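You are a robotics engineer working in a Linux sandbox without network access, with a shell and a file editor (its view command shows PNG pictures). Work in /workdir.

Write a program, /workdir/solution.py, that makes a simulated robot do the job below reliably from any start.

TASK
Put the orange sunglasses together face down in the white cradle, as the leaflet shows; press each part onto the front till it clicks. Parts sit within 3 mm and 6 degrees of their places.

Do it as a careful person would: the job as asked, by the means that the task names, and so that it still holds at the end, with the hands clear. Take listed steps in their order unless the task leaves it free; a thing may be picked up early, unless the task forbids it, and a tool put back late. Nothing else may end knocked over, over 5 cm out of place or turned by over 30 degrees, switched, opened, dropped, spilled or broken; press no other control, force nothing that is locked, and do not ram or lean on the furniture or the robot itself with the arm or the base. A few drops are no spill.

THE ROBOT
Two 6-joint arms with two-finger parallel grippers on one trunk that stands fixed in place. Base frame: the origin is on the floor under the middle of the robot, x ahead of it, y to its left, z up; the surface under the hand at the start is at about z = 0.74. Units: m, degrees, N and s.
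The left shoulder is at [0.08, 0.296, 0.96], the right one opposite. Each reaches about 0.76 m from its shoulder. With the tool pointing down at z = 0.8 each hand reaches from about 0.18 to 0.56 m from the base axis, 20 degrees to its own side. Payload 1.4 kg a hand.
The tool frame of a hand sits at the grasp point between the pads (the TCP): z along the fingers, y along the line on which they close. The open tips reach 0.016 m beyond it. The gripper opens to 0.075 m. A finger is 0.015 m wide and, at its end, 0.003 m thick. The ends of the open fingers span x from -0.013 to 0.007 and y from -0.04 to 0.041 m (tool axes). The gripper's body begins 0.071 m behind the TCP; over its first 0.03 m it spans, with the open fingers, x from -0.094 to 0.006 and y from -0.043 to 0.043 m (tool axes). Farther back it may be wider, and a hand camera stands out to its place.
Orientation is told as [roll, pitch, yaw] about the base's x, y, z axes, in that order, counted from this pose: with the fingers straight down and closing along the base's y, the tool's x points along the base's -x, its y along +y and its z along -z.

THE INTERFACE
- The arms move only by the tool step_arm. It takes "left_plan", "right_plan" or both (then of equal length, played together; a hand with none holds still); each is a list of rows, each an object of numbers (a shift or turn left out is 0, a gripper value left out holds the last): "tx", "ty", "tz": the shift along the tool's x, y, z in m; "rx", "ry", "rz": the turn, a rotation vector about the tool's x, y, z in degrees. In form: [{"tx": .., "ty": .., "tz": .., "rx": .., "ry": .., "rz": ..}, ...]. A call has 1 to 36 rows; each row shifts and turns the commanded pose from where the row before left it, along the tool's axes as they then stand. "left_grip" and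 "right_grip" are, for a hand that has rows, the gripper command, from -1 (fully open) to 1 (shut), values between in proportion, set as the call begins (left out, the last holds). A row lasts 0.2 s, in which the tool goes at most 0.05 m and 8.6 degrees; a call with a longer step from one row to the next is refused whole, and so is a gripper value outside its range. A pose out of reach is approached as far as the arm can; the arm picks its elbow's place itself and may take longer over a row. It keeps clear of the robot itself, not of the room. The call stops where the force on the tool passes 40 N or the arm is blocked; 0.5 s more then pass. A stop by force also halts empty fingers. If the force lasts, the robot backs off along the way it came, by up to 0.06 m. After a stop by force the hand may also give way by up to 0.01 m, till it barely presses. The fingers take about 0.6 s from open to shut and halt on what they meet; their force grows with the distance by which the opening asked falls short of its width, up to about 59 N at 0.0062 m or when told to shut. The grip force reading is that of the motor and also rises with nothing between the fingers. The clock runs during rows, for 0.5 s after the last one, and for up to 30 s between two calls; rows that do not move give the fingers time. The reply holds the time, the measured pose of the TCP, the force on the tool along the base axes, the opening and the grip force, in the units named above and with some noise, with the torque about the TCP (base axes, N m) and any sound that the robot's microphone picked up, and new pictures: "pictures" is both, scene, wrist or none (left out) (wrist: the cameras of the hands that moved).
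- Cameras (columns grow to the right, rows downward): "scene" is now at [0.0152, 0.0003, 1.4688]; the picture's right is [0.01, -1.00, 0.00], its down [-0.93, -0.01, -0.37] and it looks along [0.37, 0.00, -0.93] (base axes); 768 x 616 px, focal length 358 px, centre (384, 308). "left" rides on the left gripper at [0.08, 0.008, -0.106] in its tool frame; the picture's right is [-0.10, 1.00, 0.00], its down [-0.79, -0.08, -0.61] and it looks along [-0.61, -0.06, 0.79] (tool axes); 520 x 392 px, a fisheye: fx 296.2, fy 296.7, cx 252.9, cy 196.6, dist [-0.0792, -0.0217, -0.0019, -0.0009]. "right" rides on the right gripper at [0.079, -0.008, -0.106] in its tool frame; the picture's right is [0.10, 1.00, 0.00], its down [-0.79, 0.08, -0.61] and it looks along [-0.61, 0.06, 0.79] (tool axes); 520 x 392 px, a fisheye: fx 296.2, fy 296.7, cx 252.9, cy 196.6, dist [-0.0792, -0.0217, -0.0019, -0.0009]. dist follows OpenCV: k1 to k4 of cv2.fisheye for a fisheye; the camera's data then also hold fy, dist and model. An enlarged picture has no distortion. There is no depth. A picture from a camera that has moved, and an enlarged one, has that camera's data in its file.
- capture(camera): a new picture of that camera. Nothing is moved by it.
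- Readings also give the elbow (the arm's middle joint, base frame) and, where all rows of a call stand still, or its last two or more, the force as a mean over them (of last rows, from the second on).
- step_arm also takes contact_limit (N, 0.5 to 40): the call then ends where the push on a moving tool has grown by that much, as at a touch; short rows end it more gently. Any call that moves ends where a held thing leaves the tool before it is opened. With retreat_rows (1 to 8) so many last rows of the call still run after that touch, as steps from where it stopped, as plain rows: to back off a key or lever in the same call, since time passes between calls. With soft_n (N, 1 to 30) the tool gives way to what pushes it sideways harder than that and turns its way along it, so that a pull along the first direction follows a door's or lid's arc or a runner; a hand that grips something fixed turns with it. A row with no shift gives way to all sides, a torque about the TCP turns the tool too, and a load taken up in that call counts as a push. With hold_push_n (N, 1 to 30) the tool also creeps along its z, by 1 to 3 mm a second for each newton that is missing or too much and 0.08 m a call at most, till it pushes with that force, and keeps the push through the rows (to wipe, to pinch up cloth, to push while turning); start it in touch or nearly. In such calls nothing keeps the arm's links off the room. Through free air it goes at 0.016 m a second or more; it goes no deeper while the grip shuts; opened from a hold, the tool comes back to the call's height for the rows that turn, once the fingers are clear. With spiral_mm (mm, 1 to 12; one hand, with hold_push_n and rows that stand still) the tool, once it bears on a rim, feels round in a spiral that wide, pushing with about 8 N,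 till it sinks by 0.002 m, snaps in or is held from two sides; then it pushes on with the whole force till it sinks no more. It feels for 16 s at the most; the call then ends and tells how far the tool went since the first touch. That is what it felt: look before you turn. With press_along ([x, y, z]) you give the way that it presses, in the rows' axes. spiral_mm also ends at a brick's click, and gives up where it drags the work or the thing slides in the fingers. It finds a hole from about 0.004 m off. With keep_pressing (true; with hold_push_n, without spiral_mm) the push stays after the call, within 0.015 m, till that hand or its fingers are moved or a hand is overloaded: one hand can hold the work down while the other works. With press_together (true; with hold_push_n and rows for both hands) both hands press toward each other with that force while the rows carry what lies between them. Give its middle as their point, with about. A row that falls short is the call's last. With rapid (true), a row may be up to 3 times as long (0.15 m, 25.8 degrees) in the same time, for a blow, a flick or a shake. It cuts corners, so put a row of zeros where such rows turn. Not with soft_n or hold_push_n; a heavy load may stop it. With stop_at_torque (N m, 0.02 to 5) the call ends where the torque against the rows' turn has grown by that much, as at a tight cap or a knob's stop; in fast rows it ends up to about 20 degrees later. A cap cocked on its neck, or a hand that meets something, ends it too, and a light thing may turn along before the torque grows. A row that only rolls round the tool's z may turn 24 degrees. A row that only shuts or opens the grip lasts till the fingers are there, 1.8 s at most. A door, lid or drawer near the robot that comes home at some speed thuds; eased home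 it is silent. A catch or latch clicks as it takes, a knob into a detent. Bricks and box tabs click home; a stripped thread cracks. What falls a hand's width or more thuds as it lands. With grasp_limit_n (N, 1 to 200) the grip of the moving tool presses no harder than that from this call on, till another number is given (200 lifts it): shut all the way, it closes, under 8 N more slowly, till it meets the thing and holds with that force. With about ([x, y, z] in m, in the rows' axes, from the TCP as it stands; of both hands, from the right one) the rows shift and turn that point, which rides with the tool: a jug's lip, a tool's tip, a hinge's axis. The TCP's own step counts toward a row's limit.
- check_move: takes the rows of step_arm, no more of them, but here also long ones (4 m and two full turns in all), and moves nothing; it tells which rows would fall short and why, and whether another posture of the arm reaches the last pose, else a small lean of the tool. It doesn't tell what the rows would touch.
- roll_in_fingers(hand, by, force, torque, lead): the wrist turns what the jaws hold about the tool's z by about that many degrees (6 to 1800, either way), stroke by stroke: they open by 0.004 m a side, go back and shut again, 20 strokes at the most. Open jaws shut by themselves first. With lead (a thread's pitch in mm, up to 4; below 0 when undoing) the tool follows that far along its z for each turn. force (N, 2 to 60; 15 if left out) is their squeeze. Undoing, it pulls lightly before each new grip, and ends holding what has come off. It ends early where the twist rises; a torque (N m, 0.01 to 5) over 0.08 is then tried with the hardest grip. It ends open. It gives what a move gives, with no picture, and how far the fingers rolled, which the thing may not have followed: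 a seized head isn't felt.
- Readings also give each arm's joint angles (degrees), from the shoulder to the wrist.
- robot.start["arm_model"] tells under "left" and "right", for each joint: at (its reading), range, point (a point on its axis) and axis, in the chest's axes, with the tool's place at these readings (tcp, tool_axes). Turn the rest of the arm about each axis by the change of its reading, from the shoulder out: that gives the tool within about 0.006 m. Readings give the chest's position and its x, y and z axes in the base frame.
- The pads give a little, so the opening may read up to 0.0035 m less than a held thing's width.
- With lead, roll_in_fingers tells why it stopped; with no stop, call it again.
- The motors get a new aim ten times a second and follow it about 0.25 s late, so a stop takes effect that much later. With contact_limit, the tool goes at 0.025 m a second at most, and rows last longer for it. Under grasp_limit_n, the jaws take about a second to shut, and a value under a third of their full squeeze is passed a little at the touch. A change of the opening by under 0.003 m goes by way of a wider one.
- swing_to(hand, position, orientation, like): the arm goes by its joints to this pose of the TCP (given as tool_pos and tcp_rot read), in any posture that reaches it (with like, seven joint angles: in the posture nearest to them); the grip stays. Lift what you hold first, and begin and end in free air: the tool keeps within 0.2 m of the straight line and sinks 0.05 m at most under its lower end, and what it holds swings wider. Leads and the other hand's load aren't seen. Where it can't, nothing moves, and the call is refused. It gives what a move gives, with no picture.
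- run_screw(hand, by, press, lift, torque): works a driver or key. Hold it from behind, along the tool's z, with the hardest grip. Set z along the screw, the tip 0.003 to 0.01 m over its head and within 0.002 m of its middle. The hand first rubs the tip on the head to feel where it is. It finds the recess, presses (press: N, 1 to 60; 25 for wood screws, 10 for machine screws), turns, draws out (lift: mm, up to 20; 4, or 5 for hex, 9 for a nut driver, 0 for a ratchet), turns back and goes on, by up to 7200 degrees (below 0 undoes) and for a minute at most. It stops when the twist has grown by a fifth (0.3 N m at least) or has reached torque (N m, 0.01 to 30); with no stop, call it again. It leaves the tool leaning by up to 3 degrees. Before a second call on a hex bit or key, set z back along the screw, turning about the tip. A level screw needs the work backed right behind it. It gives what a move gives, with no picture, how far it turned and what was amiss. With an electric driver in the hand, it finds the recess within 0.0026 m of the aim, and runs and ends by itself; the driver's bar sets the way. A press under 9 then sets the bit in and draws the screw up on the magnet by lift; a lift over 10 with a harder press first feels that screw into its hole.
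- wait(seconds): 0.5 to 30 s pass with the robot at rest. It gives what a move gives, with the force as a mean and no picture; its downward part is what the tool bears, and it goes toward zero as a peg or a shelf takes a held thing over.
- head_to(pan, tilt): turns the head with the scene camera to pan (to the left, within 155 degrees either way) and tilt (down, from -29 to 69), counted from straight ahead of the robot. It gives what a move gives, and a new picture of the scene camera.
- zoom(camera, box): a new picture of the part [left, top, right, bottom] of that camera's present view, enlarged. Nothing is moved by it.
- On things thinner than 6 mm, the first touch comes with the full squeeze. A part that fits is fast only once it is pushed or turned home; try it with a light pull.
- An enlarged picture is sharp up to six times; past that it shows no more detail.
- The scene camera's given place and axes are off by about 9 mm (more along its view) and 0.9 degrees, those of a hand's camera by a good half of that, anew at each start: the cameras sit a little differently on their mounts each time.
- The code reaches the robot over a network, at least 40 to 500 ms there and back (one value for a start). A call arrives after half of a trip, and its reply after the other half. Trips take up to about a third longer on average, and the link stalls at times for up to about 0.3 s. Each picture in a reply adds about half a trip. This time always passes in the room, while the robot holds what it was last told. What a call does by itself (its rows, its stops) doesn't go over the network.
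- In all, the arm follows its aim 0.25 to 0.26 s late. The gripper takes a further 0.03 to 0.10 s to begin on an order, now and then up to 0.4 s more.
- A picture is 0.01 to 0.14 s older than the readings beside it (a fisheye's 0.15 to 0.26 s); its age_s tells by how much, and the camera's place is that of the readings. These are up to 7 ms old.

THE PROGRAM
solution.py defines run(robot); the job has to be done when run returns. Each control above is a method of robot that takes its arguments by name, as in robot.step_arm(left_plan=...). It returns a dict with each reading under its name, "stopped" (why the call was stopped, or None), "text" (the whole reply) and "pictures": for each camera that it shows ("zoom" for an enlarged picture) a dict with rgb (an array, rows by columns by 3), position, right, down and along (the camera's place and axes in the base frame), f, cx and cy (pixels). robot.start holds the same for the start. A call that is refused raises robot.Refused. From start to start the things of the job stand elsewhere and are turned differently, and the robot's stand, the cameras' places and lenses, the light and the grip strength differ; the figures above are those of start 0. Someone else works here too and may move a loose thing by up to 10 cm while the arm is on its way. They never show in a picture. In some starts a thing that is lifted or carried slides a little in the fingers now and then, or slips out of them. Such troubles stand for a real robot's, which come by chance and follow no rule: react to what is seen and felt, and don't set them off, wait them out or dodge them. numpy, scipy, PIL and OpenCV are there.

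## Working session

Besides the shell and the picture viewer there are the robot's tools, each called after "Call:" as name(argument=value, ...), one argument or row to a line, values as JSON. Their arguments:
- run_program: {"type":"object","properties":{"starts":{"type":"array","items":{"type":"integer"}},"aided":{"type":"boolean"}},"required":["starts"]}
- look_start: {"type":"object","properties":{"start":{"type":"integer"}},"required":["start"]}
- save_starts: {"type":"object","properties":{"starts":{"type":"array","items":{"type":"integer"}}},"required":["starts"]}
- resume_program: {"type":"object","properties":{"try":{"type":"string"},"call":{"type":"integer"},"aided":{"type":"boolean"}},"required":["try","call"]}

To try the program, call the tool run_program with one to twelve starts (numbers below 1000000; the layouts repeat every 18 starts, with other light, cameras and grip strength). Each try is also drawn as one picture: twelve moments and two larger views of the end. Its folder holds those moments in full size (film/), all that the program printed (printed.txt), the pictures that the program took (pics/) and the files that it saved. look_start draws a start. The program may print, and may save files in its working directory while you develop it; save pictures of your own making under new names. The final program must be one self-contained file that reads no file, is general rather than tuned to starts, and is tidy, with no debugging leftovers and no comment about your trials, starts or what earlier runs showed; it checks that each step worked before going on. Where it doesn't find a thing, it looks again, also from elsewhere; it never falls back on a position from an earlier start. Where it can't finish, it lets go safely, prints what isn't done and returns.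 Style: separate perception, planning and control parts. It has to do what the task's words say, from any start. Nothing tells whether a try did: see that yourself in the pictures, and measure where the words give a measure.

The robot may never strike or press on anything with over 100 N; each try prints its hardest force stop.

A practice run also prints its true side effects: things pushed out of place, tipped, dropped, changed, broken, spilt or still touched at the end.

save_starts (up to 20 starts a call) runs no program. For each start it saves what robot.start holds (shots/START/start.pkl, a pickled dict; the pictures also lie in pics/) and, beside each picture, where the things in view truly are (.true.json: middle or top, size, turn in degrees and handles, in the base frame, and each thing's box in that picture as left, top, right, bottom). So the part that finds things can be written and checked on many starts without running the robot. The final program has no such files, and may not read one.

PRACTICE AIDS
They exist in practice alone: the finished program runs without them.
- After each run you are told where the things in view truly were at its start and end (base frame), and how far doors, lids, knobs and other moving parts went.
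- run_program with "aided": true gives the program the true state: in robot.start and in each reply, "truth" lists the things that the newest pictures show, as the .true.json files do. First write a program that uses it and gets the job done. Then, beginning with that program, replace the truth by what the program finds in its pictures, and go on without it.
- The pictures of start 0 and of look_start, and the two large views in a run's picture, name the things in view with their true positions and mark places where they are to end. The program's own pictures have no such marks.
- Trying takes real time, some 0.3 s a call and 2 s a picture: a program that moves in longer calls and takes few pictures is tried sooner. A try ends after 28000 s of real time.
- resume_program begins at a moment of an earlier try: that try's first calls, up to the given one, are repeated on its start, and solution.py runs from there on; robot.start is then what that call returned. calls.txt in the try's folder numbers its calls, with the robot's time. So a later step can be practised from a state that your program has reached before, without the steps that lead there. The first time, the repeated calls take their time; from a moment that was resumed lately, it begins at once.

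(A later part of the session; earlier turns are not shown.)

```bash
cd /workdir; cat src/45_plan.py src/50_hand.py
```

```text
# ======================================================================================
# Planning: grips and routes
# ======================================================================================

DOWN = pose([[0, -1, 0], [-1, 0, 0], [0, 0, -1]])  # the tool over a part, its camera toward the part's -y
FINGER_CORNER = np.array([0.007, 0.0, 0.016])  # the lowest corner of a leaning fingertip
CLUTTER_Z = TABLE_Z + 0.04  # all but the temples and the leaflet lie under this height
LIFT = 0.028
FULL_OPENING = 0.0752
STOP_COST = 18.0  # of setting a part down to grip it anew, in degrees of strain


class Step:
    """A part to put in (lengths given in millimetres).

    It has a seat on the front, a depth by which it goes in, a height at which it hangs free of
    all, and a move from its seat (as seen from the hand) after which it would stand on the rim.
    """

    def __init__(self, kind, seat, depth, hover, beside=None):
        self.kind, self.seat, self.beside = kind, shift(*np.array(seat) * MM), beside
        self.depth, self.hover = depth * MM, hover * MM
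        self.name = {1: "right ", 0: "", -1: "left "}[np.sign(seat[0])] + kind.name


STEPS = [Step(FRONT, (0, 0, 0), WALL_Z, 7, turn("z", 5)),
         *[Step(LENS, (side * LENS_X, 0, LEDGE_Z), FACE_Z - LEDGE_Z, 14) for side in SIDES],
         Step(PAD, (0, 11.5, FACE_Z), PEG, 11, shift(0.004)),
         Step(BAR, (0, 26, FACE_Z), PEG, 16, shift(0, 0.007)),
         *[Step(TEMPLE, (-side * 67.5, 15, SOCKET_Z), TANG, 14, shift(0.0035)) for side in SIDES]]


def raised(place, height):
    return shift(z=height) @ place


class Grip:
    """A way to hold a part: the tool's pose in the part's frame, and the openings (given in millimetres).

    The fingers lean away from the hand's camera, and may roll to one side. Not every grip leaves
    room to put the part in its seat; the others serve to fetch it.
    """

    def __init__(self, heading, lean, forward, height, width=0, clearance=0, roll=0, fits_seat=True, reach=45):
        self.heading, self.lean, self.slant = heading, lean, max(lean, -2 * lean) + 2 * abs(roll)
        self.fits_seat, self.reach = fits_seat and not roll and lean >= 0, reach * MM
        height += abs(roll) / 8 + max(0, -lean) / 5
        self.width, self.opening = width * MM, (width + 2 * clearance) * MM
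        self.tool = (turn("z", heading) @ shift(0, forward * MM, height * MM) @ DOWN
                     @ turn("x", roll) @ turn("y", -lean) @ shift(*-FINGER_CORNER))
        self.standoff = self.tool @ shift(z=-self.reach)


def grips_of(kind, lean):
    """The grips on a kind of part at one lean."""
    sin, cos = np.sin(np.radians(lean)), np.cos(np.radians(lean))
    rolls = (0,) if lean % 10 else (0, 12, -12)
    if kind is FRONT and 0 <= lean <= 25:  # by the bridge, through the rims
        return [Grip(heading, lean, 0.15 * lean - 7, 0.3, 21.5, 6) for heading in (0, 180)]
    if kind is LENS and lean <= 25:  # by its long edges, or by its ends
        return ([Grip(heading, lean, 0.1 * lean - 7.5, 0.8, 40.7, 6) for heading in (90, -90)]
                + [Grip(heading, lean, 0.1 * lean - 7.5, 0.8, 51.7, 6, fits_seat=False) for heading in (0, 180)])
    if kind is PAD and lean <= 40:  # by its body, short of the legs
        return ([Grip(0, lean, 9 * sin / cos - 4, 3.5, 12.9, 7, roll) for roll in rolls]
                + [Grip(180, lean, min(0.36 * lean - 13.5, -7), 3.5, 12.9, 8, roll) for roll in rolls])
    if kind is BAR and lean <= 40:  # beside its middle, where the nose pad leaves room, or by an end
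        return ([Grip(heading, lean, 9 + 9.5 * sin / cos, 3.5, 9, 7) for heading in (90, -90)]
                + [Grip(heading, lean, -26, 3.5, 9, 7, roll, False) for heading in (90, -90) for roll in rolls]
                + [Grip(heading, lean, 28, 3.5, 9, 7, 0, False) for heading in (90, -90) if lean <= 10])
    if kind is TEMPLE and lean >= 10:  # as low as its hook allows
        return [Grip(heading, lean, 8 * sin - 7 * cos, 74 - 7 * sin - 8 * cos, 5, 13, reach=85) for heading in (0, 180)]
    return []


class Load:
    """A part in the fingers: its pose in the tool's frame, how it was taken, and the opening that holds it."""

    def __init__(self, kind, place, grip, source, width):
        self.kind, self.place, self.grip, self.source, self.width = kind, place, grip, source, width
        self.gauged = False  # whether a touch has shown how far it reaches out of the fingers

    def squared(self):
        """The pose with the part's flat sides laid against the pads."""
        if self.kind in (FRONT, LENS):
            return self.place
        ideal, pinch = inverse(self.grip.tool), self.grip.tool @ shift(*FINGER_CORNER)
        off = to_twist(shift(*-FINGER_CORNER) @ self.place @ pinch) * [1, 0, 1, 0, 1, 0]
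        return shift(*FINGER_CORNER) @ from_twist(off) @ shift(*-FINGER_CORNER) @ ideal

    def slack(self, slide, swivel):
        """How the part may move, along and about its own axes: flat sides keep lying against the pads."""
        if self.kind in (FRONT, LENS):
            return np.r_[slide, swivel, swivel, 0.05]
        across = np.abs(self.grip.tool[:3, 1]) > 0.7
        return np.r_[np.where(across, 0.001, slide), np.where(across, swivel, [0.015, 0.015, 0.005 if self.kind is TEMPLE else 0.03])]

    def box(self):
        points = apply(self.place, self.kind.whole.points)
        return np.array([points.min(0), points.max(0)])


def hand_boxes(opening):
    """Boxes round the fingertips, the fingers, the body, the wrist and the camera (tool frame)."""
    half = opening / 2
    return [np.array(box) for box in (
        [[-0.015, -half - 0.005, 0.005], [0.008, half + 0.005, 0.016]],
        [[-0.035, -half - 0.010, -0.015], [0.008, half + 0.010, 0.005]],
        [[-0.054, -half - 0.018, -0.035], [0.008, half + 0.018, -0.015]],
        [[-0.075, -half - 0.027, -0.065], [0.008, half + 0.027, -0.035]],
        [[-0.096, -0.046, -0.280], [0.012, 0.046, -0.065]],
        [[0.012, -0.025, -0.135], [0.105, 0.025, -0.088]])]


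def corners_at(tools, boxes):
    """For each pose of the tool, where the corners of its boxes are."""
    corners = np.array([[x, y, z] for box in boxes for x in box[:, 0] for y in box[:, 1] for z in box[:, 2]])
    return corners @ tools[:, :3, :3].transpose(0, 2, 1) + tools[:, None, :3, 3]


def leaflet_points(foot):
    across, up = np.meshgrid(np.linspace(-0.5, 0.5, 22), np.linspace(0, 1, 15))
    points = np.stack([across * LEAFLET_WIDTH, up * LEAFLET_DEPTH / 2, up * LEAFLET_HEIGHT], -1)
    return apply(foot, points.reshape(-1, 3))


def gap_to(obstacles, tools, boxes):
    """For each pose of the tool, the least distance from its boxes to the obstacles' points."""
    gaps = np.ones(len(tools))
    if len(obstacles):
        local = ((obstacles[None] - tools[:, None, :3, 3]) @ tools[:, :3, :3]).astype(np.float32)
        for low, high in np.float32(boxes):
            outside = np.maximum(np.maximum(low - local, local - high), 0)
            gaps = np.minimum(gaps, np.sqrt(np.einsum("tpc,tpc->tp", outside, outside).min(1)))
    return gaps


def clears_body(chain, angles, boxes):
    """For each posture, whether the boxes keep off the plate that the arms stand on, and off the shoulders."""
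    x, y, z = np.moveaxis(corners_at(chain.forward(angles, as_read=True)[0], boxes), -1, 0)
    plate = (x < 0.168) & (z < 0.848)
    shoulder = (np.hypot(np.maximum(x - 0.08, 0), np.abs(y) - 0.296) < 0.056 - 0.25 * np.abs(z - 0.965)) & (z < 1.04)
    return ~np.any(plate | shoulder, 1)


def height_to_spare(tools, boxes):
    """How far the boxes keep over the low things, but for a cone round each end of the way."""
    paths = corners_at(tools, boxes)
    floor = np.full(paths.shape[:2], CLUTTER_Z + 0.012)
    for end in (paths[0], paths[-1]):
        away = np.linalg.norm(paths[..., :2] - end[:, :2], axis=2)
        floor = np.minimum(floor, end[:, 2] - 0.003 + 1.2 * np.maximum(away - 0.015, 0))
    return (paths[..., 2] - floor).min()


def between(postures, step):
    """Postures along straight lines through the given ones, at most step degrees apart."""
    legs = [np.linspace(a, b, int(np.abs(b - a).max() / step) + 2)[1:] for a, b in zip(postures, postures[1:])]
    return np.vstack([postures[0], *legs])


def plan_route(chain, start, goal, boxes, obstacles):
    """The lowest way from one posture to another that keeps clear of everything, or None."""
    def detour(part, shoulder, elbow):
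        return np.clip(start + part * (goal - start) + [0, -shoulder, elbow, shoulder - elbow, 0, 0], *chain.limits)

    routes = [[start, goal]] + [[start, detour(ease, shoulder, elbow), detour(1 - ease, shoulder, elbow), goal]
                                for shoulder, elbow in DETOURS for ease in (0.15, 0.0)]
    ends = gap_to(obstacles, chain.forward([start, goal])[0], boxes)
    for wanted in (0.03, 0.012):
        for route in routes:
            postures = between(route, 2.0)
            tools = chain.forward(postures)[0]
            from_ends = np.linalg.norm(tools[:, None, :3, 3] - tools[[0, -1], :3, 3], axis=2)
            needed = np.minimum(wanted, (0.7 * ends + 0.3 * from_ends).min(1))
            if (height_to_spare(tools, boxes) >= 0 and np.all(gap_to(obstacles, tools, boxes) >= needed)
                    and np.all(clears_body(chain, postures, boxes) | (from_ends.min(1) < 0.02))):
                return route
    return None


DETOURS = sorted(((shoulder, elbow) for shoulder in (2, 5, 8, 12, 18, 26, 36, 48) for elbow in (-12, 0, 10, 22, 36, 52)),
                 key=lambda item: item[0] + 0.3 * abs(item[1] - 0.5 * item[0]))


def strain_of(chain, tools, opening, obstacles):
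    """How awkward each pose of the tool is for the arm, in degrees; infinite where it won't do.

    A nearly straight elbow counts as awkward, as the arm then stops less exactly.
    """
    flat = tools.reshape(-1, 4, 4)
    angles, reached = chain.solve(flat)
    spare = np.minimum(angles - chain.limits[0], chain.limits[1] - angles).min(1)
    strain = np.maximum(0, 8 - spare) + 0.7 * np.maximum(0, EASY_ELBOW_BEND - angles[:, 2])
    boxes = hand_boxes(opening)
    if reached.any():
        reached[reached] = (gap_to(obstacles, flat[reached], boxes) > 0.01) & clears_body(chain, angles[reached], boxes)
    return np.where(reached, strain, np.inf).reshape(tools.shape[:-2])


def crowding(clutter, tools, opening):
    """For each pose of the tool, how deep the low things reach into the wedge of its fingers."""
    x, y, z = np.moveaxis((clutter[None] - tools[:, None, :3, 3]) @ tools[:, :3, :3], -1, 0)
    back = FINGER_CORNER[2] - z
    depths = [back, 0.007 - x, 0.73 * (x + 0.004 + 0.94 * back), opening / 2 + 0.003 + 0.27 * back - np.abs(y)]
    return np.max(np.min(depths, 0) + 0.003, 1, initial=0)


class Transfer:
    """A hand and a grip that take a part from its source to its seat, or to a stop on the way."""

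    def __init__(self, hand, grip, source, stop, cost):
        self.hand, self.grip, self.source, self.stop, self.cost = hand, grip, source, stop, cost


def easiest_transfer(hands, kind, source, seat, stops, obstacles, clutter, failed):
    """The first of the easiest series of up to three transfers, or None. What keeps failing is shunned."""
    grips = [grip for lean in range(-15, 60, 5) for grip in grips_of(kind, lean)]
    flips = [turn("z", flip) for flip in range(0, 360, kind.period)]
    places = np.array([[place @ flip for flip in flips] for place in (source, seat, *stops)])
    tools = places[:, :, None] @ np.array([grip.tool for grip in grips])
    tools = np.stack([tools, raised(tools, LIFT), tools @ shift(z=-grips[0].reach)])
    strains = np.array([strain_of(hand.chain, tools, grips[0].opening, obstacles).max(0) for hand in hands])
    strains += [0.5 * grip.slant for grip in grips]  # by hand, place, flip and grip
    crowded = crowding(clutter, tools[0, 0].reshape(-1, 4, 4), grips[0].opening).reshape(len(flips), -1)
    strains[:, 0] += np.minimum(crowded / MM * 8, 100)
    strains[:, 0] += [[[25 * sum(tried.hand is hand and tried.grip.heading == grip.heading for tried in failed[1:])
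                        for grip in grips]] for hand in hands]
    strains[:, 1] = np.where([grip.fits_seat for grip in grips], 2.5 * strains[:, 1], np.inf)
    costs = 0.4 * (strains.min(2)[:, :, None] + strains[:, None, :, 0])  # by hand, from, to and grip
    legs = costs.min((0, 3))
    onward = legs[:, 1] + STOP_COST
    onward = np.minimum(onward, (legs + onward).min(1) + STOP_COST)
    onward[:2] = np.inf, 0
    totals = costs[:, 0] + onward[:, None]
    hand, stop, grip = np.unravel_index(np.argmin(totals), totals.shape)
    if not np.isfinite(totals.min()):
        return None
    return Transfer(hands[hand], grips[grip], places[0, np.argmin(strains[hand, 0, :, grip])],
                    None if stop == 1 else places[stop, 0], totals.min())


def plan_transfer(hands, kind, source, seat, spots, obstacles, clutter, failed):
    """The way to take a part to its seat: directly if that is easy, else by a free spot of the table."""
    direct = easiest_transfer(hands, kind, source, seat, [], obstacles, clutter, failed)
    if direct and direct.cost < STOP_COST + 5 or kind is TEMPLE:
        return direct
    stops = [shift(*spot) @ turn("z", yaw) @ shift(*-kind.shape.middle[:2])
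             for spot in spots for yaw in range(0, kind.period, 30)]
    return easiest_transfer(hands, kind, source, seat, stops, obstacles, clutter, failed)


def plan_viewpoint(chain, point, obstacles, headings=(0, 25, -25, 50, -50, 90, -90)):
    """A pose of the tool from which its camera sees a point past the open fingertips, or None."""
    outward = point[:2] - chain.points[0, :2]
    bearing = np.degrees(np.arctan2(outward[1], outward[0]))
    tools = np.array([shift(*point) @ turn("z", bearing - 90 + heading) @ DOWN @ turn("y", -lean) @ shift(-0.01, 0, -0.085)
                      for lean in range(0, 45, 10) for heading in headings])
    usable = np.isfinite(strain_of(chain, tools, FULL_OPENING + 0.03, obstacles))
    return tools[np.argmax(usable)] if usable.any() else None

# ======================================================================================
# Control: one arm with its gripper
# ======================================================================================

STILL = {"tz": 0.0}
SWING = np.array([1.4, 0, 0, 0, 1.4, 1.4])  # takes up the play and friction of the joints that a lift leaves alone
TOUCH_LAG, TOUCH_FORCE = 0.002, 6.0  # a tool that trails its aim so far, or bears so much, rests on something


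class Trouble(Exception):
    """A step did not work out; the job looks again and retries."""


class Link:
    """Passes calls on to the robot, and counts the clicks that it hears."""

    def __init__(self, robot):
        self.robot, self.start, self.clicks = robot, robot.start, 0

    def __getattr__(self, name):
        def call(**arguments):
            try:
                reply = getattr(self.robot, name)(**arguments)
            except self.robot.Refused as refusal:
                raise Trouble(f"{name} was refused: {refusal}") from refusal
            self.clicks += sum(line.startswith("heard") and ("snap" in line or "click" in line)
                               for line in reply["text"].splitlines())
            return reply

        return call


def row_between(start, end):
    step = inverse(start) @ end
    return dict(zip(("tx", "ty", "tz", "rx", "ry", "rz"),
                    map(float, np.r_[step[:3, 3], np.degrees(rotation_vector(step))])))


def rows_between(start, end, step):
    """Rows along a straight line, each at most step metres long."""
    twist = to_twist(inverse(start) @ end)
    count = int(max(np.linalg.norm(twist[:3]) / step, np.linalg.norm(twist[3:]) / (3 * step))) + 1
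    places = [start @ from_twist(twist * part) for part in np.linspace(0, 1, count + 1)]
    return [row_between(a, b) for a, b in zip(places, places[1:])]


class Hand:
    """Moves one tool. Poses are true ones, as far as the chain's errors are known."""

    def __init__(self, robot, side):
        self.robot, self.side = robot, side
        self.chain = Chain(robot.start, side)
        self.reply = robot.start
        self.eye = Eye(robot, self)
        self.load = None
        self.bound_for = None  # after a descent, where the tool would read if nothing held it back

    def reading(self, name):
        return self.reply[f"{self.side}_{name}"]

    @property
    def angles(self):
        return np.array(self.reading("joint angles"))[JOINTS]

    @property
    def opening(self):
        return self.reading("opening")

    @property
    def read_tool(self):
        rotation = Rotation.from_euler("xyz", self.reading("tcp_rot"), degrees=True).as_matrix()
        return pose(rotation @ np.diag([-1.0, 1.0, -1.0]), self.reading("tool_pos"))

    @property
    def tool(self):
        return self.chain.correction(self.angles) @ self.read_tool

    @property
    def origin(self):
        """The pose, as read, from which the next rows count."""
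        return self.read_tool if self.bound_for is None else self.bound_for

    @property
    def lag(self):
        return self.read_tool[2, 3] - self.origin[2, 3]

    def as_read(self, goal):
        return inverse(self.chain.correction(self.chain.solve(goal)[0])) @ goal

    def play(self, rows, opening=None, **options):
        """Runs rows; it is trouble if the robot stops them or the load gets lost."""
        if opening is not None:
            options[f"{self.side}_grip"] = float(np.clip(1 - 2 * opening / FULL_OPENING, -1, 1))
        if any(row is not STILL for row in rows):
            self.bound_for = None
        for first in range(0, len(rows), 36):
            self.reply = self.robot.step_arm(**{f"{self.side}_plan": rows[first:first + 36]}, **options)
            if self.load and self.opening < self.load.width - 0.003:
                lost, self.load = self.load, None
                raise Trouble(f"the {lost.kind.name} slipped out of the fingers")
            if "out of reach" in self.reply["text"]:
                raise Trouble(f"the {self.side} hand fell short")
            if self.reply["stopped"]:
                raise Trouble(f"the {self.side} hand was stopped: {self.reply['stopped']}")

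    def follow(self, route, opening=None):
        """Goes through postures."""
        tools = self.chain.forward(between(route, 3.5), as_read=True)[0]
        rows = [row for a, b in zip(tools, tools[1:]) for row in rows_between(a, b, 0.045)]
        self.play(rows + [STILL] * 2, opening)

    def glide(self, goal, step=0.008):
        """Goes along a straight line."""
        self.play(rows_between(self.origin, self.as_read(goal), step) + [STILL] * 2)

    def swoop(self, aim, run_up, way=UP, step=0.004):
        """Comes in on a pose briskly and from the same side in every joint, so that friction repeats."""
        top = shift(*way * run_up) @ aim
        angles = self.chain.solve(top)[0]
        here, aside = self.chain.forward(np.vstack([angles, angles + SWING]), as_read=True)[0]
        start, top, end = self.origin, self.as_read(top), self.as_read(aim)
        aside = top @ inverse(here) @ aside
        out = shift(*way * max(0.0, way @ (top - start)[:3, 3])) @ start
        self.play(rows_between(start, out, 0.012) + rows_between(out, aside, 0.02) + [STILL]
                  + rows_between(aside, top, 0.02) + [STILL]
                  + rows_between(top, end, step) + [STILL] * 2)
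        short = (self.read_tool - end)[2, 3]
        if short > TOUCH_LAG and self.reading("ft_force")[2] > TOUCH_FORCE:
            self.bound_for = raised(self.read_tool, -short)

    def aim_for(self, goal, gain):
        """A pose that makes up for that part of the present miss of a goal."""
        return self.tool @ from_twist(gain * to_twist(inverse(self.tool) @ goal))

    def is_at(self, goal, tolerance):
        miss = (self.tool - goal)[:3, 3]
        return np.linalg.norm(miss[:2]) < tolerance and abs(miss[2]) < tolerance

    def settle(self, goal, run_up=0.014, tolerance=0.0015):
        """Comes down on a goal till the readings agree with it."""
        for gain in (1.0, 1.0, 0.7, 0.6):
            self.swoop(self.aim_for(goal, gain), run_up)
            if self.is_at(goal, tolerance):
                break

    def descend(self, distance):
        """Goes on straight down. Whatever holds the tool back is pressed the harder, the farther this goes."""
        start = self.origin
        sent = self.chain.correction(self.angles) @ start
        end = self.as_read(raised(sent, -distance)) @ inverse(self.as_read(sent)) @ start
        self.play(rows_between(start, end, 0.0025) + [STILL] * 2)
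        self.bound_for = end

    def land(self, gap):
        """Goes down till it rests on what is thought to lie so far below; tells whether it does."""
        for distance in (gap + 0.0035, 0.0025, 0.0025, 0.0025):
            self.descend(distance)
            note('land', round(self.lag * 1e3, 1), self.reading('ft_force'))
            if self.lag > TOUCH_LAG:
                return True
        return False

    def press(self, force, travel, done):
        """Presses down harder and harder till it is done, or till the force or the travel is used up."""
        floor = self.read_tool[2, 3] - travel
        while (not done() and self.reading("ft_force")[2] < force and self.lag < force / 1200
               and self.read_tool[2, 3] > floor):
            self.descend(0.004)
            note('press', round(self.lag * 1e3, 1), self.reading('ft_force'), self.robot.clicks)

    def shut(self, force):
        self.play([STILL] * 8, 0.0, grasp_limit_n=force)

    def open_to(self, opening):
        self.play([STILL] * 4, opening)

    def release(self):
        """Takes the pressure off, lets go of the load and draws back."""
        if self.lag > TOUCH_LAG:
            self.glide(self.tool)
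        load, self.load = self.load, None
        self.open_to(load.width + (0.02 if load.kind is TEMPLE else 0.007))
        self.glide(self.tool @ shift(z=-load.grip.reach) if load.kind is TEMPLE else raised(self.tool, LIFT))
```

```bash
cd /workdir; cat src/60_job.py dev/hook.py; cat build.sh dev/show.sh dev/crop.py dev/fits.py dev/ed.py dev/lib.py
```

```text
# ======================================================================================
# Control: getting about over the table
# ======================================================================================

class Bench:
    """The hands and the table, with what is known to stand on it."""

    def __init__(self, robot):
        self.hands = [Hand(robot, side) for side in ("left", "right")]
        self.parks = {hand: hand.chain.solve(shift(0.22, side * 0.5, 0.96) @ turn("z", -90) @ DOWN)[0][0]
                      for hand, side in zip(self.hands, SIDES)}
        self.scene = Scene(robot)
        self.work = None
        self.loose_temples = []
        self.busy = None  # the hand that is out over the table

    def obstacles(self, but=None):
        """Points on the tall things."""
        temples = self.loose_temples + [self.work.place_of(step) for step in self.work.done if step.kind is TEMPLE]
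        clouds = [apply(place, TEMPLE.shape.points[::20]) for place in temples
                  if but is None or np.linalg.norm(place[:3, 3] - but[:3, 3]) > 0.03]
        return np.vstack([leaflet_points(self.scene.leaflet), *clouds])

    def move(self, hand, angles, opening=None):
        boxes = hand_boxes(max(opening or 0, hand.opening)) + ([hand.load.box()] if hand.load else [])
        route = plan_route(hand.chain, hand.angles, angles, boxes, self.obstacles())
        if route is None:
            raise Trouble(f"the {hand.side} hand has no free way")
        hand.follow(route, opening)

    def park(self):
        if self.busy:
            self.move(self.busy, self.parks[self.busy])
            self.busy = None

    def travel(self, hand, goal, opening=None):
        if self.busy is not hand:
            self.park()
        self.busy = hand
        self.move(hand, hand.chain.solve(goal)[0][0], opening)

    def view_work(self, hand):
        viewpoint = plan_viewpoint(hand.chain, self.work.cradle[:3, 3], self.obstacles())
        if viewpoint is None:
            raise Trouble(f"the {hand.side} hand can't look at the cradle")
        self.travel(hand, viewpoint, FULL_OPENING)

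    def look_round(self, first=0):
        """Clears the view and looks at the table with the head in one pose after another."""
        self.park()
        for pan, tilt in np.roll(HEAD_POSES, -first, 0).tolist():
            self.scene.look(pan, tilt)
            yield self.scene

    def calibrate(self, hand):
        for openings in ((FULL_OPENING, 0.038, 0.012), (0.06, 0.03, 0.008)):
            sights = []
            for opening in openings:
                hand.open_to(opening)
                sights.append(hand.eye.finger_sight())
            if hand.eye.calibrate(sights):
                return
        raise Trouble(f"the {hand.side} camera doesn't make out its fingers")

    def survey(self):
        """Learns where the fixed and the tall things are, and how the arms and cameras err."""
        for hand in self.hands:
            hand.follow([hand.angles, self.parks[hand]])
            self.calibrate(hand)
        cradles = []
        for scene in self.look_round():
            cradles = cradles or scene.find(CRADLE)
            self.loose_temples = max(self.loose_temples, scene.find(TEMPLE, 2), key=len)
            if cradles and scene.leaflet is not None and len(self.loose_temples) == 2:
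                break
        if not cradles or self.scene.leaflet is None:
            raise Trouble("the cradle or the leaflet is not to be seen")
        self.work = Work(cradles[0])
        note('cradle', pw(self.work.cradle))
        for hand in self.hands[::-1]:
            self.view_work(hand)
            hand.eye.balance_colours()
            seen = [hand.eye.locate_work(self.work, span, tilt) for span, tilt in ((0.05, 0.06), (0.012, 0.03))]
            if seen[-1] is None:
                raise Trouble(f"the {hand.side} camera doesn't find the cradle")
            note('cradle', pw(seen[-1]), np.round(hand.chain.errors * np.r_[[57.3] * 6, 1e3, 1e3], 1))

    def find_loose(self, kind, failures):
        """The pose of the next part of a kind. After a failure it may lie askew in the cradle."""
        def ignore(point):
            fitted = [middle_of(kind, self.work.place_of(step)) for step in self.work.done if step.kind is kind]
            return (any(np.linalg.norm((point - middle)[:2]) < 0.02 for middle in fitted)
                    or self.work.holds(point) and not failures)

        def wanted(kind):
            return sum(step.kind is kind for step in STEPS if step not in self.work.done)

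        for scene in self.look_round(failures // 2):
            found = scene.find(kind, wanted(kind), ignore)
            if kind is TEMPLE:
                self.loose_temples = found or self.loose_temples
            elif not all(scene.shows(TEMPLE, place) for place in self.loose_temples):
                self.loose_temples = scene.find(TEMPLE, wanted(TEMPLE), self.work.holds) or self.loose_temples
                note('temples moved', [pw(place) for place in self.loose_temples])
            note('found', [pw(place) for place in found])
            if found:
                return max(found, key=lambda place: (self.work.holds(place[:3, 3]), place[1, 3]))
        raise Trouble(f"no {kind.name} is to be seen")


# ======================================================================================
# Control: handling one part
# ======================================================================================

GRIP_FORCE, PRESS_FORCE = 40, 24
RUN_UP_TOP, MOUTH = 0.026, 0.0025  # heights over a seat and over its rim
FIRST_DEPTH = 0.0065  # a part is sent no deeper till it is seen to have gone in
NUDGES = [(0, 0), (0, 0), (0, -0.9), (0, 0.9), (0.9, 0), (-0.9, 0), (0, -1.7), (0, 1.7)]  # millimetres


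class Handling:
    """One hand taking one part to its seat."""

    def __init__(self, bench, step, transfer):
        self.bench, self.work, self.step, self.kind = bench, bench.work, step, step.kind
        self.hand, self.grip, self.source = transfer.hand, transfer.grip, transfer.source
        self.seat = self.work.place_of(step)  # as the hand last saw it

    # ---- taking it up and putting it down

    def locate(self, place, span, yaws=(0,)):
        seen = self.hand.eye.locate(self.kind, raised(levelled(place), self.source[2, 3]), span, yaws)
        if seen is None:
            raise Trouble(f"the {self.kind.name} is not where it was")
        note('seen', tw(inverse(seen @ self.grip.tool) @ self.hand.tool))
        return seen

    def straddle(self):
        """Brings the open fingers round the part; gives its pose."""
        hand, grip, upright = self.hand, self.grip, self.kind is TEMPLE
        self.bench.travel(hand, self.source @ grip.standoff, grip.opening)
        place = self.locate(self.source, 0.025, (0,) if upright else (-8, -4, 0, 4, 8))
        hand.settle(place @ grip.standoff if upright else raised(place @ grip.tool, 0.015))
        place = self.locate(place, 0.006)
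        for _ in range(3):
            goal = place @ grip.tool
            hand.swoop(goal, *((grip.reach, -goal[:3, 2], 0.008) if upright else (0.028,)))
            place = self.locate(place, 0.004)
            if hand.is_at(place @ grip.tool, 0.0025 if upright else 0.0016):
                break
        return place

    def pick(self):
        hand = self.hand
        place = self.straddle()
        hand.shut(GRIP_FORCE)
        if abs(hand.opening + 0.0007 - self.grip.width) > 0.0035:
            raise Trouble(f"the fingers missed the {self.kind.name}")
        load = hand.load = Load(self.kind, inverse(hand.tool) @ place, self.grip, place, hand.opening)
        load.place = load.squared()
        self.bench.loose_temples = [other for other in self.bench.loose_temples
                                    if np.linalg.norm(other[:3, 3] - place[:3, 3]) > 0.04 or self.kind is not TEMPLE]
        hand.glide(raised(hand.tool, LIFT))
        self.follow_load((0.002, 0.002, 0.0005), 0.015, 0.0)

    def follow_load(self, slide=(0.002, 0.002, 0.002), swivel=0.04, least=0.001):
        """Looks at the part in the fingers, and takes its new pose if it has slid by more than the least."""
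        load, eye = self.hand.load, self.hand.eye
        fit = eye.measure_load(load, slide, swivel)
        before, after = (apply(inverse(eye.mount) @ place, self.kind.shape.points) for place in (load.place, fit.place))
        slid = np.linalg.norm(unit(after) * np.linalg.norm(before, axis=1)[:, None] - before, axis=1).mean()
        note('load', round(fit.support, 2), round(slid * 1e3, 1), load.width, tw(inverse(load.place) @ fit.place), tw(load.grip.tool @ fit.place))
        if fit.support < 0.5:
            raise Trouble(f"the {self.kind.name} doesn't sit in the fingers as it should")
        if slid >= least:
            load.place, load.gauged = fit.place, False

    def set_down(self, place):
        hand = self.hand
        self.bench.travel(hand, raised(place @ inverse(hand.load.place), LIFT))
        hand.settle(raised(place @ inverse(hand.load.place), 0.006 + TANG * MM * (self.kind is TEMPLE)), 0.014, 0.002)
        hand.land(self.hand.tool[2, 3] - (place @ inverse(hand.load.place))[2, 3])
        hand.release()

    # ---- putting it in

    def look(self):
        """Sees the seat anew; gives the pose of the load in its frame."""
        front = self.hand.eye.locate_work(self.work)
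        if front is None:
            raise Trouble("the cradle is not to be seen")
        self.seat = front @ self.step.seat
        lies = inverse(self.seat) @ self.hand.tool @ self.hand.load.place
        note('look', tw(lies), *self.hand.eye.swells, tw(self.work.play)[[0, 1, 5]], self.hand.reading('ft_force')[2], 'TOUCH' * int(self.hand.lag > 0))
        return lies

    def hover(self, offset, gap, tolerance, rehearsed):
        """Brings the load to hang a gap over the rim, moved by an offset from its seat; gives its height."""
        hand, step = self.hand, self.step
        arm = 0.7 * self.kind.shape.points[:, 0].max()
        height = step.depth + gap if rehearsed else max(step.hover, step.depth + gap)
        aim = self.seat @ offset @ inverse(hand.load.place)
        for looks in range(8):
            hand.swoop(raised(aim, height), RUN_UP_TOP - height)
            lies = self.look()
            off = inverse(offset) @ lies
            miss = np.linalg.norm(apply(off, [[-arm, 0, 0], [arm, 0, 0]])[:, :2] - [[-arm, 0], [arm, 0]], axis=1).max()
            low = height < step.depth + gap + 0.0015
            if self.clicked() or low and miss < tolerance * (1 + looks / 5) and abs(lies[2, 3] - height) < gap:
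                break
            goal = raised(self.seat @ offset @ inverse(hand.load.place), height)
            aim = raised(hand.aim_for(goal, 1.0 if miss > 0.0012 else 0.65), -height)
            if miss < 0.002:
                height = step.depth + gap
        return lies[2, 3]

    def gauge(self):
        """Stands the load on the rim beside its seat.

        A picture tells badly how far away a small thing is, which would put it off sideways as much as in
        height. On the rim its height is known, so its pose can be set right along the camera's ray.
        """
        hand, load, step = self.hand, self.hand.load, self.step
        facing = turn("z", self.grip.heading)
        height = self.hover(facing @ step.beside @ inverse(facing), 0.0045, 0.0015, False)
        if not hand.land(height - hand.lag - step.depth):
            raise Trouble(f"the {self.kind.name} touches nothing")
        error = np.clip(step.depth - self.look()[2, 3], -0.006, 0.006)
        ray = unit(load.place[:3, 3] - hand.eye.mount[:3, 3])
        load.place = shift(*ray * error / (UP @ hand.tool[:3, :3] @ ray)) @ load.place
        load.gauged = True
        note('gauged', round(error * 1e3, 1))

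    def clicked(self):
        return self.hand.robot.clicks > 0

    def insert(self):
        """Lowers the load into its seat and lets go."""
        hand, step = self.hand, self.step
        self.bench.travel(hand, raised(self.seat @ inverse(hand.load.place), LIFT))
        hand.robot.clicks = 0
        for tries, nudge in enumerate(NUDGES):
            self.follow_load()
            if not tries:
                self.look()
            if step.beside is not None and not hand.load.gauged:
                self.gauge()
            height = self.hover(shift(*np.array(nudge) * MM), MOUTH, 0.0005, hand.load.gauged or tries > 0)
            if self.clicked() or self.lower(height):
                return hand.release()
            hand.glide(raised(hand.tool, LIFT))
        raise Trouble(f"the {self.kind.name} doesn't go in")

    def lower(self, height):
        """Takes the load down from a height, and presses it if the grip allows that; tells whether it may be let go."""
        hand, depth = self.hand, self.step.depth
        hand.descend(max(0.001, height - hand.lag - depth + min(depth + 0.001, FIRST_DEPTH)))
        note('down', round(hand.lag * 1e3, 1), hand.reading('ft_force'), 'clicks', hand.robot.clicks, 'elbow', hand.angles[2])
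        if self.kind is LENS or self.clicked():
            return True
        height = apply(self.look(), self.kind.shape.points * [1, 1, 0])[:, 2].max()
        if height > max(0.65 * depth, depth - 0.0025):
            return False
        if self.kind is not FRONT:
            hand.press(PRESS_FORCE, height + 0.003, self.clicked)
        return self.kind is not TEMPLE or self.clicked()

    def press_home(self):
        """Presses on the middle of the part with the shut fingertips."""
        hand = self.hand
        top = self.kind.shape.points[:, 2].max() / MM + 0.6
        touch = self.seat @ Grip(self.grip.heading, self.grip.lean, -5, top).tool
        hand.open_to(0.0)
        hand.settle(raised(touch, 0.007))
        hand.descend(hand.tool[2, 3] - touch[2, 3] + 0.002)
        note('finger', round(hand.lag * 1e3, 1), hand.reading('ft_force'), hand.robot.clicks)
        hand.press(PRESS_FORCE, self.step.depth + 0.004, self.clicked)
        hand.glide(raised(hand.tool, LIFT))

    def check_front(self, strict):
        """Makes sure that the front lies within the walls of the cradle."""
        self.bench.view_work(self.hand)
        fits = self.hand.eye.inspect_front(self.work)
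        if fits is None:
            raise Trouble("the cradle is not to be seen")
        flat, leaning = fits
        note('front', round(flat.support, 2), tw(flat.place), round(leaning.support, 2), tw(leaning.place))
        off, lean = np.abs(flat.place[:2, 3]).max(), tilt_of(leaning.place)
        if off > (0.0014 if strict else 0.0025) or lean > (3.5 if strict else 5) or flat.support < (0.72 if strict else 0.5):
            raise Trouble("the front lies on the cradle's wall")
        self.work.play = levelled(flat.place)


# ======================================================================================
# Control: the job
# ======================================================================================

MOST_FAILURES, MOST_STOPS = 5, 3


class Job:
    """Takes the leaflet's steps one by one, checking each."""

    def __init__(self, robot):
        self.bench = Bench(Link(robot))

    def plan(self, step, failures, failed, may_stop):
        bench, kind = self.bench, step.kind
        source = bench.find_loose(kind, failures)
        spots = bench.scene.free_spots(0.03 + np.abs(kind.shape.points[:, :2]).max()) if may_stop else []
        transfer = plan_transfer(bench.hands, kind, source, bench.work.place_of(step), spots,
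                                 bench.obstacles(source), bench.scene.clutter(kind, source), failed)
        if transfer is None:
            raise Trouble(f"the {kind.name} is out of reach")
        note('==', step.name, transfer.hand.side, 'lean', transfer.grip.lean, 'heading', transfer.grip.heading, 'cost', round(transfer.cost), transfer.stop is not None and pw(transfer.stop))
        return transfer

    def recover(self, handling):
        """Puts back what is still held, or else draws the open fingers out of the way."""
        hand = handling.hand
        hand.play([STILL] * 2)
        if hand.load:
            hand.glide(raised(hand.tool, LIFT))
            handling.set_down(hand.load.source)
        else:
            hand.open_to(max(hand.opening, handling.grip.opening))
            hand.glide(hand.tool @ shift(z=-handling.grip.reach))

    def carry_out(self, step):
        failures, stops, failed = 0, 0, []
        while True:
            handling = None
            try:
                transfer = self.plan(step, failures, failed, stops < MOST_STOPS + failures)
                handling = Handling(self.bench, step, transfer)
                handling.pick()
                if transfer.stop is not None:
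                    handling.set_down(transfer.stop)
                    stops += 1
                    continue
                handling.insert()
                if step.kind is FRONT:
                    return handling.check_front(strict=failures < 2)
                if step.kind is not TEMPLE and not handling.clicked():
                    handling.press_home()
                if not handling.clicked():
                    raise Trouble(f"the {step.name} didn't click")
                return
            except Trouble as trouble:
                note('TROUBLE', trouble)
                failures += 1
                if handling:
                    failed.append(handling)
                    with suppress(Trouble):
                        self.recover(handling)
                if failures == MOST_FAILURES:
                    raise

    def do(self):
        undone = list(STEPS)
        try:
            self.bench.survey()
            for step in STEPS:
                self.carry_out(step)
                self.bench.work.done.append(undone.pop(0))
        except Trouble as trouble:
            print(f"Stopped, as {trouble}. Not fitted: {', '.join(step.name for step in undone)}.")
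        with suppress(Trouble):
            self.bench.park()


def run(robot):
    Job(robot).do()

# ---------------------------------------------------------------- development only
import pickle as _pk, time as _tm, traceback as _tb
from PIL import Image as _Im
_FITS=[];_N=[0];_T0=[0]
def tw(M): return np.round(to_twist(M)*[1e3,1e3,1e3,57.3,57.3,57.3],1)
def pw(M): return f"({M[0,3]*1e3:.1f},{M[1,3]*1e3:.1f},{M[2,3]*1e3:.1f} yaw {yaw_of(M):.1f} tilt {tilt_of(M):.1f})"
class _Proxy:
    def __init__(s,r): s._r=r;s.start=r.start;s.Refused=r.Refused;s.truth=r.start.get('truth');s.log=open('trace.txt','w')
    def __getattr__(s,n):
        f=getattr(s._r,n)
        def g(**k):
            r=f(**k);_N[0]+=1
            for c,p in (r.get('pictures') or {}).items(): p['tag']=f'p{_T0[0]}';_T0[0]+=1
            if r.get('truth'): s.truth=r['truth']
            if n not in('zoom','capture','head_to','check_move'):
                sd='left' if 'left_plan' in k else 'right'
                extra=[l for l in r['text'].split('\n') if not l.startswith(('left_','right_','time_s','chest','head','truth','left joints','right joints'))]
                print(_N[0],n,sd,{a:(len(b) if a.endswith('plan') else np.round(b,2).tolist()) for a,b in k.items()},'t',r['time_s'],r.get(sd+'_tool_pos'),r.get(sd+'_ft_force'),r.get(sd+'_opening'),r.get(sd+'_grip_force'),r['stopped'],extra,file=s.log,flush=True)
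            return r
        return g
_vi=View.__init__
def _vinit(s,p,*a): _vi(s,p,*a);s.gain=a[0] if a else 1.0;s.tag=p.get('tag','000')
View.__init__=_vinit
_refine=refine;_acquire=acquire;_depth=[0]
def _record(sights,fit,prior,slack):
    ims=[]
    for v in {id(x[1]):x[1] for x in sights}.values():
        im=np.clip(v.rgb,0,255).astype(np.uint8).copy()
        for sh,vv,h in sights:
            if vv is v:
                px,_=v.project_edges(*sh.contour_points(fit.place,sh.contour(v,fit.place,h)))
                for u in px: cv2.circle(im,tuple(np.round(u*8).astype(int)),6,(0,255,255),-1,cv2.LINE_AA,3)
        cv2.putText(im,f'{len(_FITS)} {v.tag} {fit.support:.2f} {fit.count} {np.round(getattr(fit,"swells",np.zeros(1))*1e3,2)}',(4,24),0,.8,(255,255,0),2);ims.append(im)
    w=sum(i.shape[1] for i in ims);out=np.zeros((max(i.shape[0] for i in ims),w,3),np.uint8);x=0
    for i in ims: out[:i.shape[0],x:x+i.shape[1]]=i;x+=i.shape[1]
    _Im.fromarray(out).save(f'fit_{len(_FITS):03d}.jpg',quality=88)
    _FITS.append(dict(tags=[x[1].tag for x in sights],tones=[x[0].tone for x in sights],gain=[x[1].gain for x in sights],place=fit.place,prior=prior,slack=slack,swells=getattr(fit,"swells",None),support=fit.support,count=fit.count,hidden=[None if x[2] is None else np.packbits(x[2]>0) for x in sights]))
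def refine(sights,place,prior,slack,*a,**k):
    f=_refine(sights,place,prior,slack,*a,**k)
    if not _depth[0]:_record(sights,f,prior,slack)
    return f
def acquire(sights,place,span,yaws,slack,*a,**k):
    _depth[0]+=1
    try: f=_acquire(sights,place,span,yaws,slack,*a,**k)
    finally:_depth[0]-=1
    _record(sights,f,place,slack);return f
_run=run
def run(robot):
    try: _run(_Proxy(robot))
    except Exception: print(_tb.format_exc());_b.print(_tb.format_exc()[-200:])
    finally: _pk.dump(_FITS,open('fits.pkl','wb'))
    if robot.start.get('truth'):
        for t in robot.head_to(pan=0,tilt=57)['truth']:
            if t['name'] in('frame front','sun lens','nose pad','brow bar','temple arm'): print('END',t['name'],t['centre'],t['yaw'],t['tilt'])
import builtins as _b
_LOG=[]
def print(*a,file=None,**k):
    if not _LOG:_LOG.append(open("log.txt","w"))
    _b.print(*a,file=file or _LOG[0],flush=True)
def note(*a):
    if a[0] is None: a[1].swells=a[2];return
    print(f'[{_N[0]} f{len(_FITS)-1} p{_T0[0]-1}]',*a)
#!/bin/bash
# usage: build.sh [experiment.py] | build.sh final
cd /workdir
if [ "$1" = final ]; then cat src/*.py > solution.py
elif [ -n "$1" ]; then cat src/[0-8]*.py "$1" dev/hook.py > solution.py
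else cat src/*.py dev/hook.py > solution.py; fi
python3 -m py_compile solution.py && wc -l solution.py
#!/bin/bash
# show.sh RUN_start pattern
sed -e 's/  */ /g; s/\[ /[/g; s/ \]/]/g' /workdir/runs/$1/log.txt | grep -E "${2:-.}" | cut -c1-${3:-170}
# crop.py RUN size fit... : enlarged crops round the held temple's lower end
exec(open('/workdir/dev/lib.py').read())
run=sys.argv[1];F=fits(run);P=pics(run);R=int(sys.argv[2]);ims=[]
for i in map(int,sys.argv[3:]):
    f=F[i];v=load(P[int(f['tags'][0][1:])],f['gain'][0]);up=500/(2*R)
    up=int(round(up));im=overlay(v,TEMPLE.shape,f['place'],mask_of(f,0,v),None,up=up)
    c=((v.project(apply(f['place'],[0,0,0]))+.5)*up).astype(int)
    ims.append(np.pad(im,((300,300),(300,300),(0,0)))[c[1]+300-250:c[1]+300+250,c[0]+300-150:c[0]+300+150])
Image.fromarray(np.hstack(ims)).save('/workdir/pics/t1.png')
import sys,glob
from PIL import Image
d=glob.glob(f'/workdir/runs/{sys.argv[1]}*')[0];h=int(sys.argv[2]);W=1560
ims=[Image.open(f'{d}/fit_{int(a):03d}.jpg' if a.isdigit() else sorted(glob.glob(f'{d}/pics/*.png'),key=lambda f:int(f.split('/')[-1].split('_')[0]))[3:][int(a[1:])]).convert('RGB') for a in sys.argv[3:]]
ims=[i.resize((i.width*h//i.height,h),Image.LANCZOS) for i in ims]
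x=y=0;pos=[]
for i in ims:
    if x+i.width>W:x=0;y+=h
    pos.append((x,y));x+=i.width
o=Image.new('RGB',(max(p[0]+i.width for p,i in zip(pos,ims)),y+h))
for p,i in zip(pos,ims):o.paste(i,p)
o.save('/workdir/pics/t1.png')
def sub(f,a,b,n=1):
    f=f if '/' in f else [g for g in __import__('glob').glob('/workdir/src/*.py') if f in g][0]
    s=open(f).read();assert s.count(a)>=1,(f,a[:80]);open(f,'w').write(s.replace(a,b) if n==0 else s.replace(a,b,n))
def block(f,start,end,new):
    """replaces from the text start up to (not including) the text end"""
    f=f if '/' in f else [g for g in __import__('glob').glob('/workdir/src/*.py') if f in g][0]
    s=open(f).read();i=s.index(start);j=len(s) if end is None else s.index(end,i+1);open(f,'w').write(s[:i]+new+s[j:])
import sys,pickle,json,glob,os
for f in sorted(glob.glob('/workdir/src/[0-8]*.py')): exec(compile(open(f).read(),f,'exec'))
from PIL import Image
sys.path.insert(0,'/workdir/dev');from sheet import sheet
def flat(c,yaw): return shift(*c)@turn('z',yaw)
def load(path,gain=1.0):
    j=json.load(open(path[:-4]+'.json'));j['rgb']=np.array(Image.open(path).convert('RGB'));return View(j,gain)
def overlay(view,shape,place,hidden=None,im=None,col=(0,255,255),up=1):
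    if im is None: im=cv2.resize(np.clip(view.rgb,0,255).astype(np.uint8),None,fx=up,fy=up,interpolation=cv2.INTER_CUBIC)
    ch=shape.contour(view,place,hidden);px,_=view.project_edges(*shape.contour_points(place,ch))
    for u in (px+.5)*up-.5: cv2.circle(im,tuple(np.round(u*8).astype(int)),5,col,-1,cv2.LINE_AA,3)
    return im
def truth(s): return json.load(open(glob.glob(f'/workdir/shots/{s}/pics/*scene.true.json')[0]))['things']
def start(s): return pickle.load(open(f'/workdir/shots/{s}/start.pkl','rb'))
def tw(M): return np.round(to_twist(M)*[1e3,1e3,1e3,57.3,57.3,57.3],1)
def pics(run):
    d=glob.glob(f'/workdir/runs/{run}*')[0]
    return sorted(glob.glob(f'{d}/pics/*.png'),key=lambda f:int(f.split('/')[-1].split('_')[0]))[3:]
def fits(run): return pickle.load(open(glob.glob(f'/workdir/runs/{run}*')[0]+'/fits.pkl','rb'))
def mask_of(f,i,v): return None if f['hidden'][i] is None else np.unpackbits(f['hidden'][i])[:v.size[0]*v.size[1]].reshape(v.size[::-1])
def note(*a):
    if a[0] is None: a[1].swells=a[2]
```

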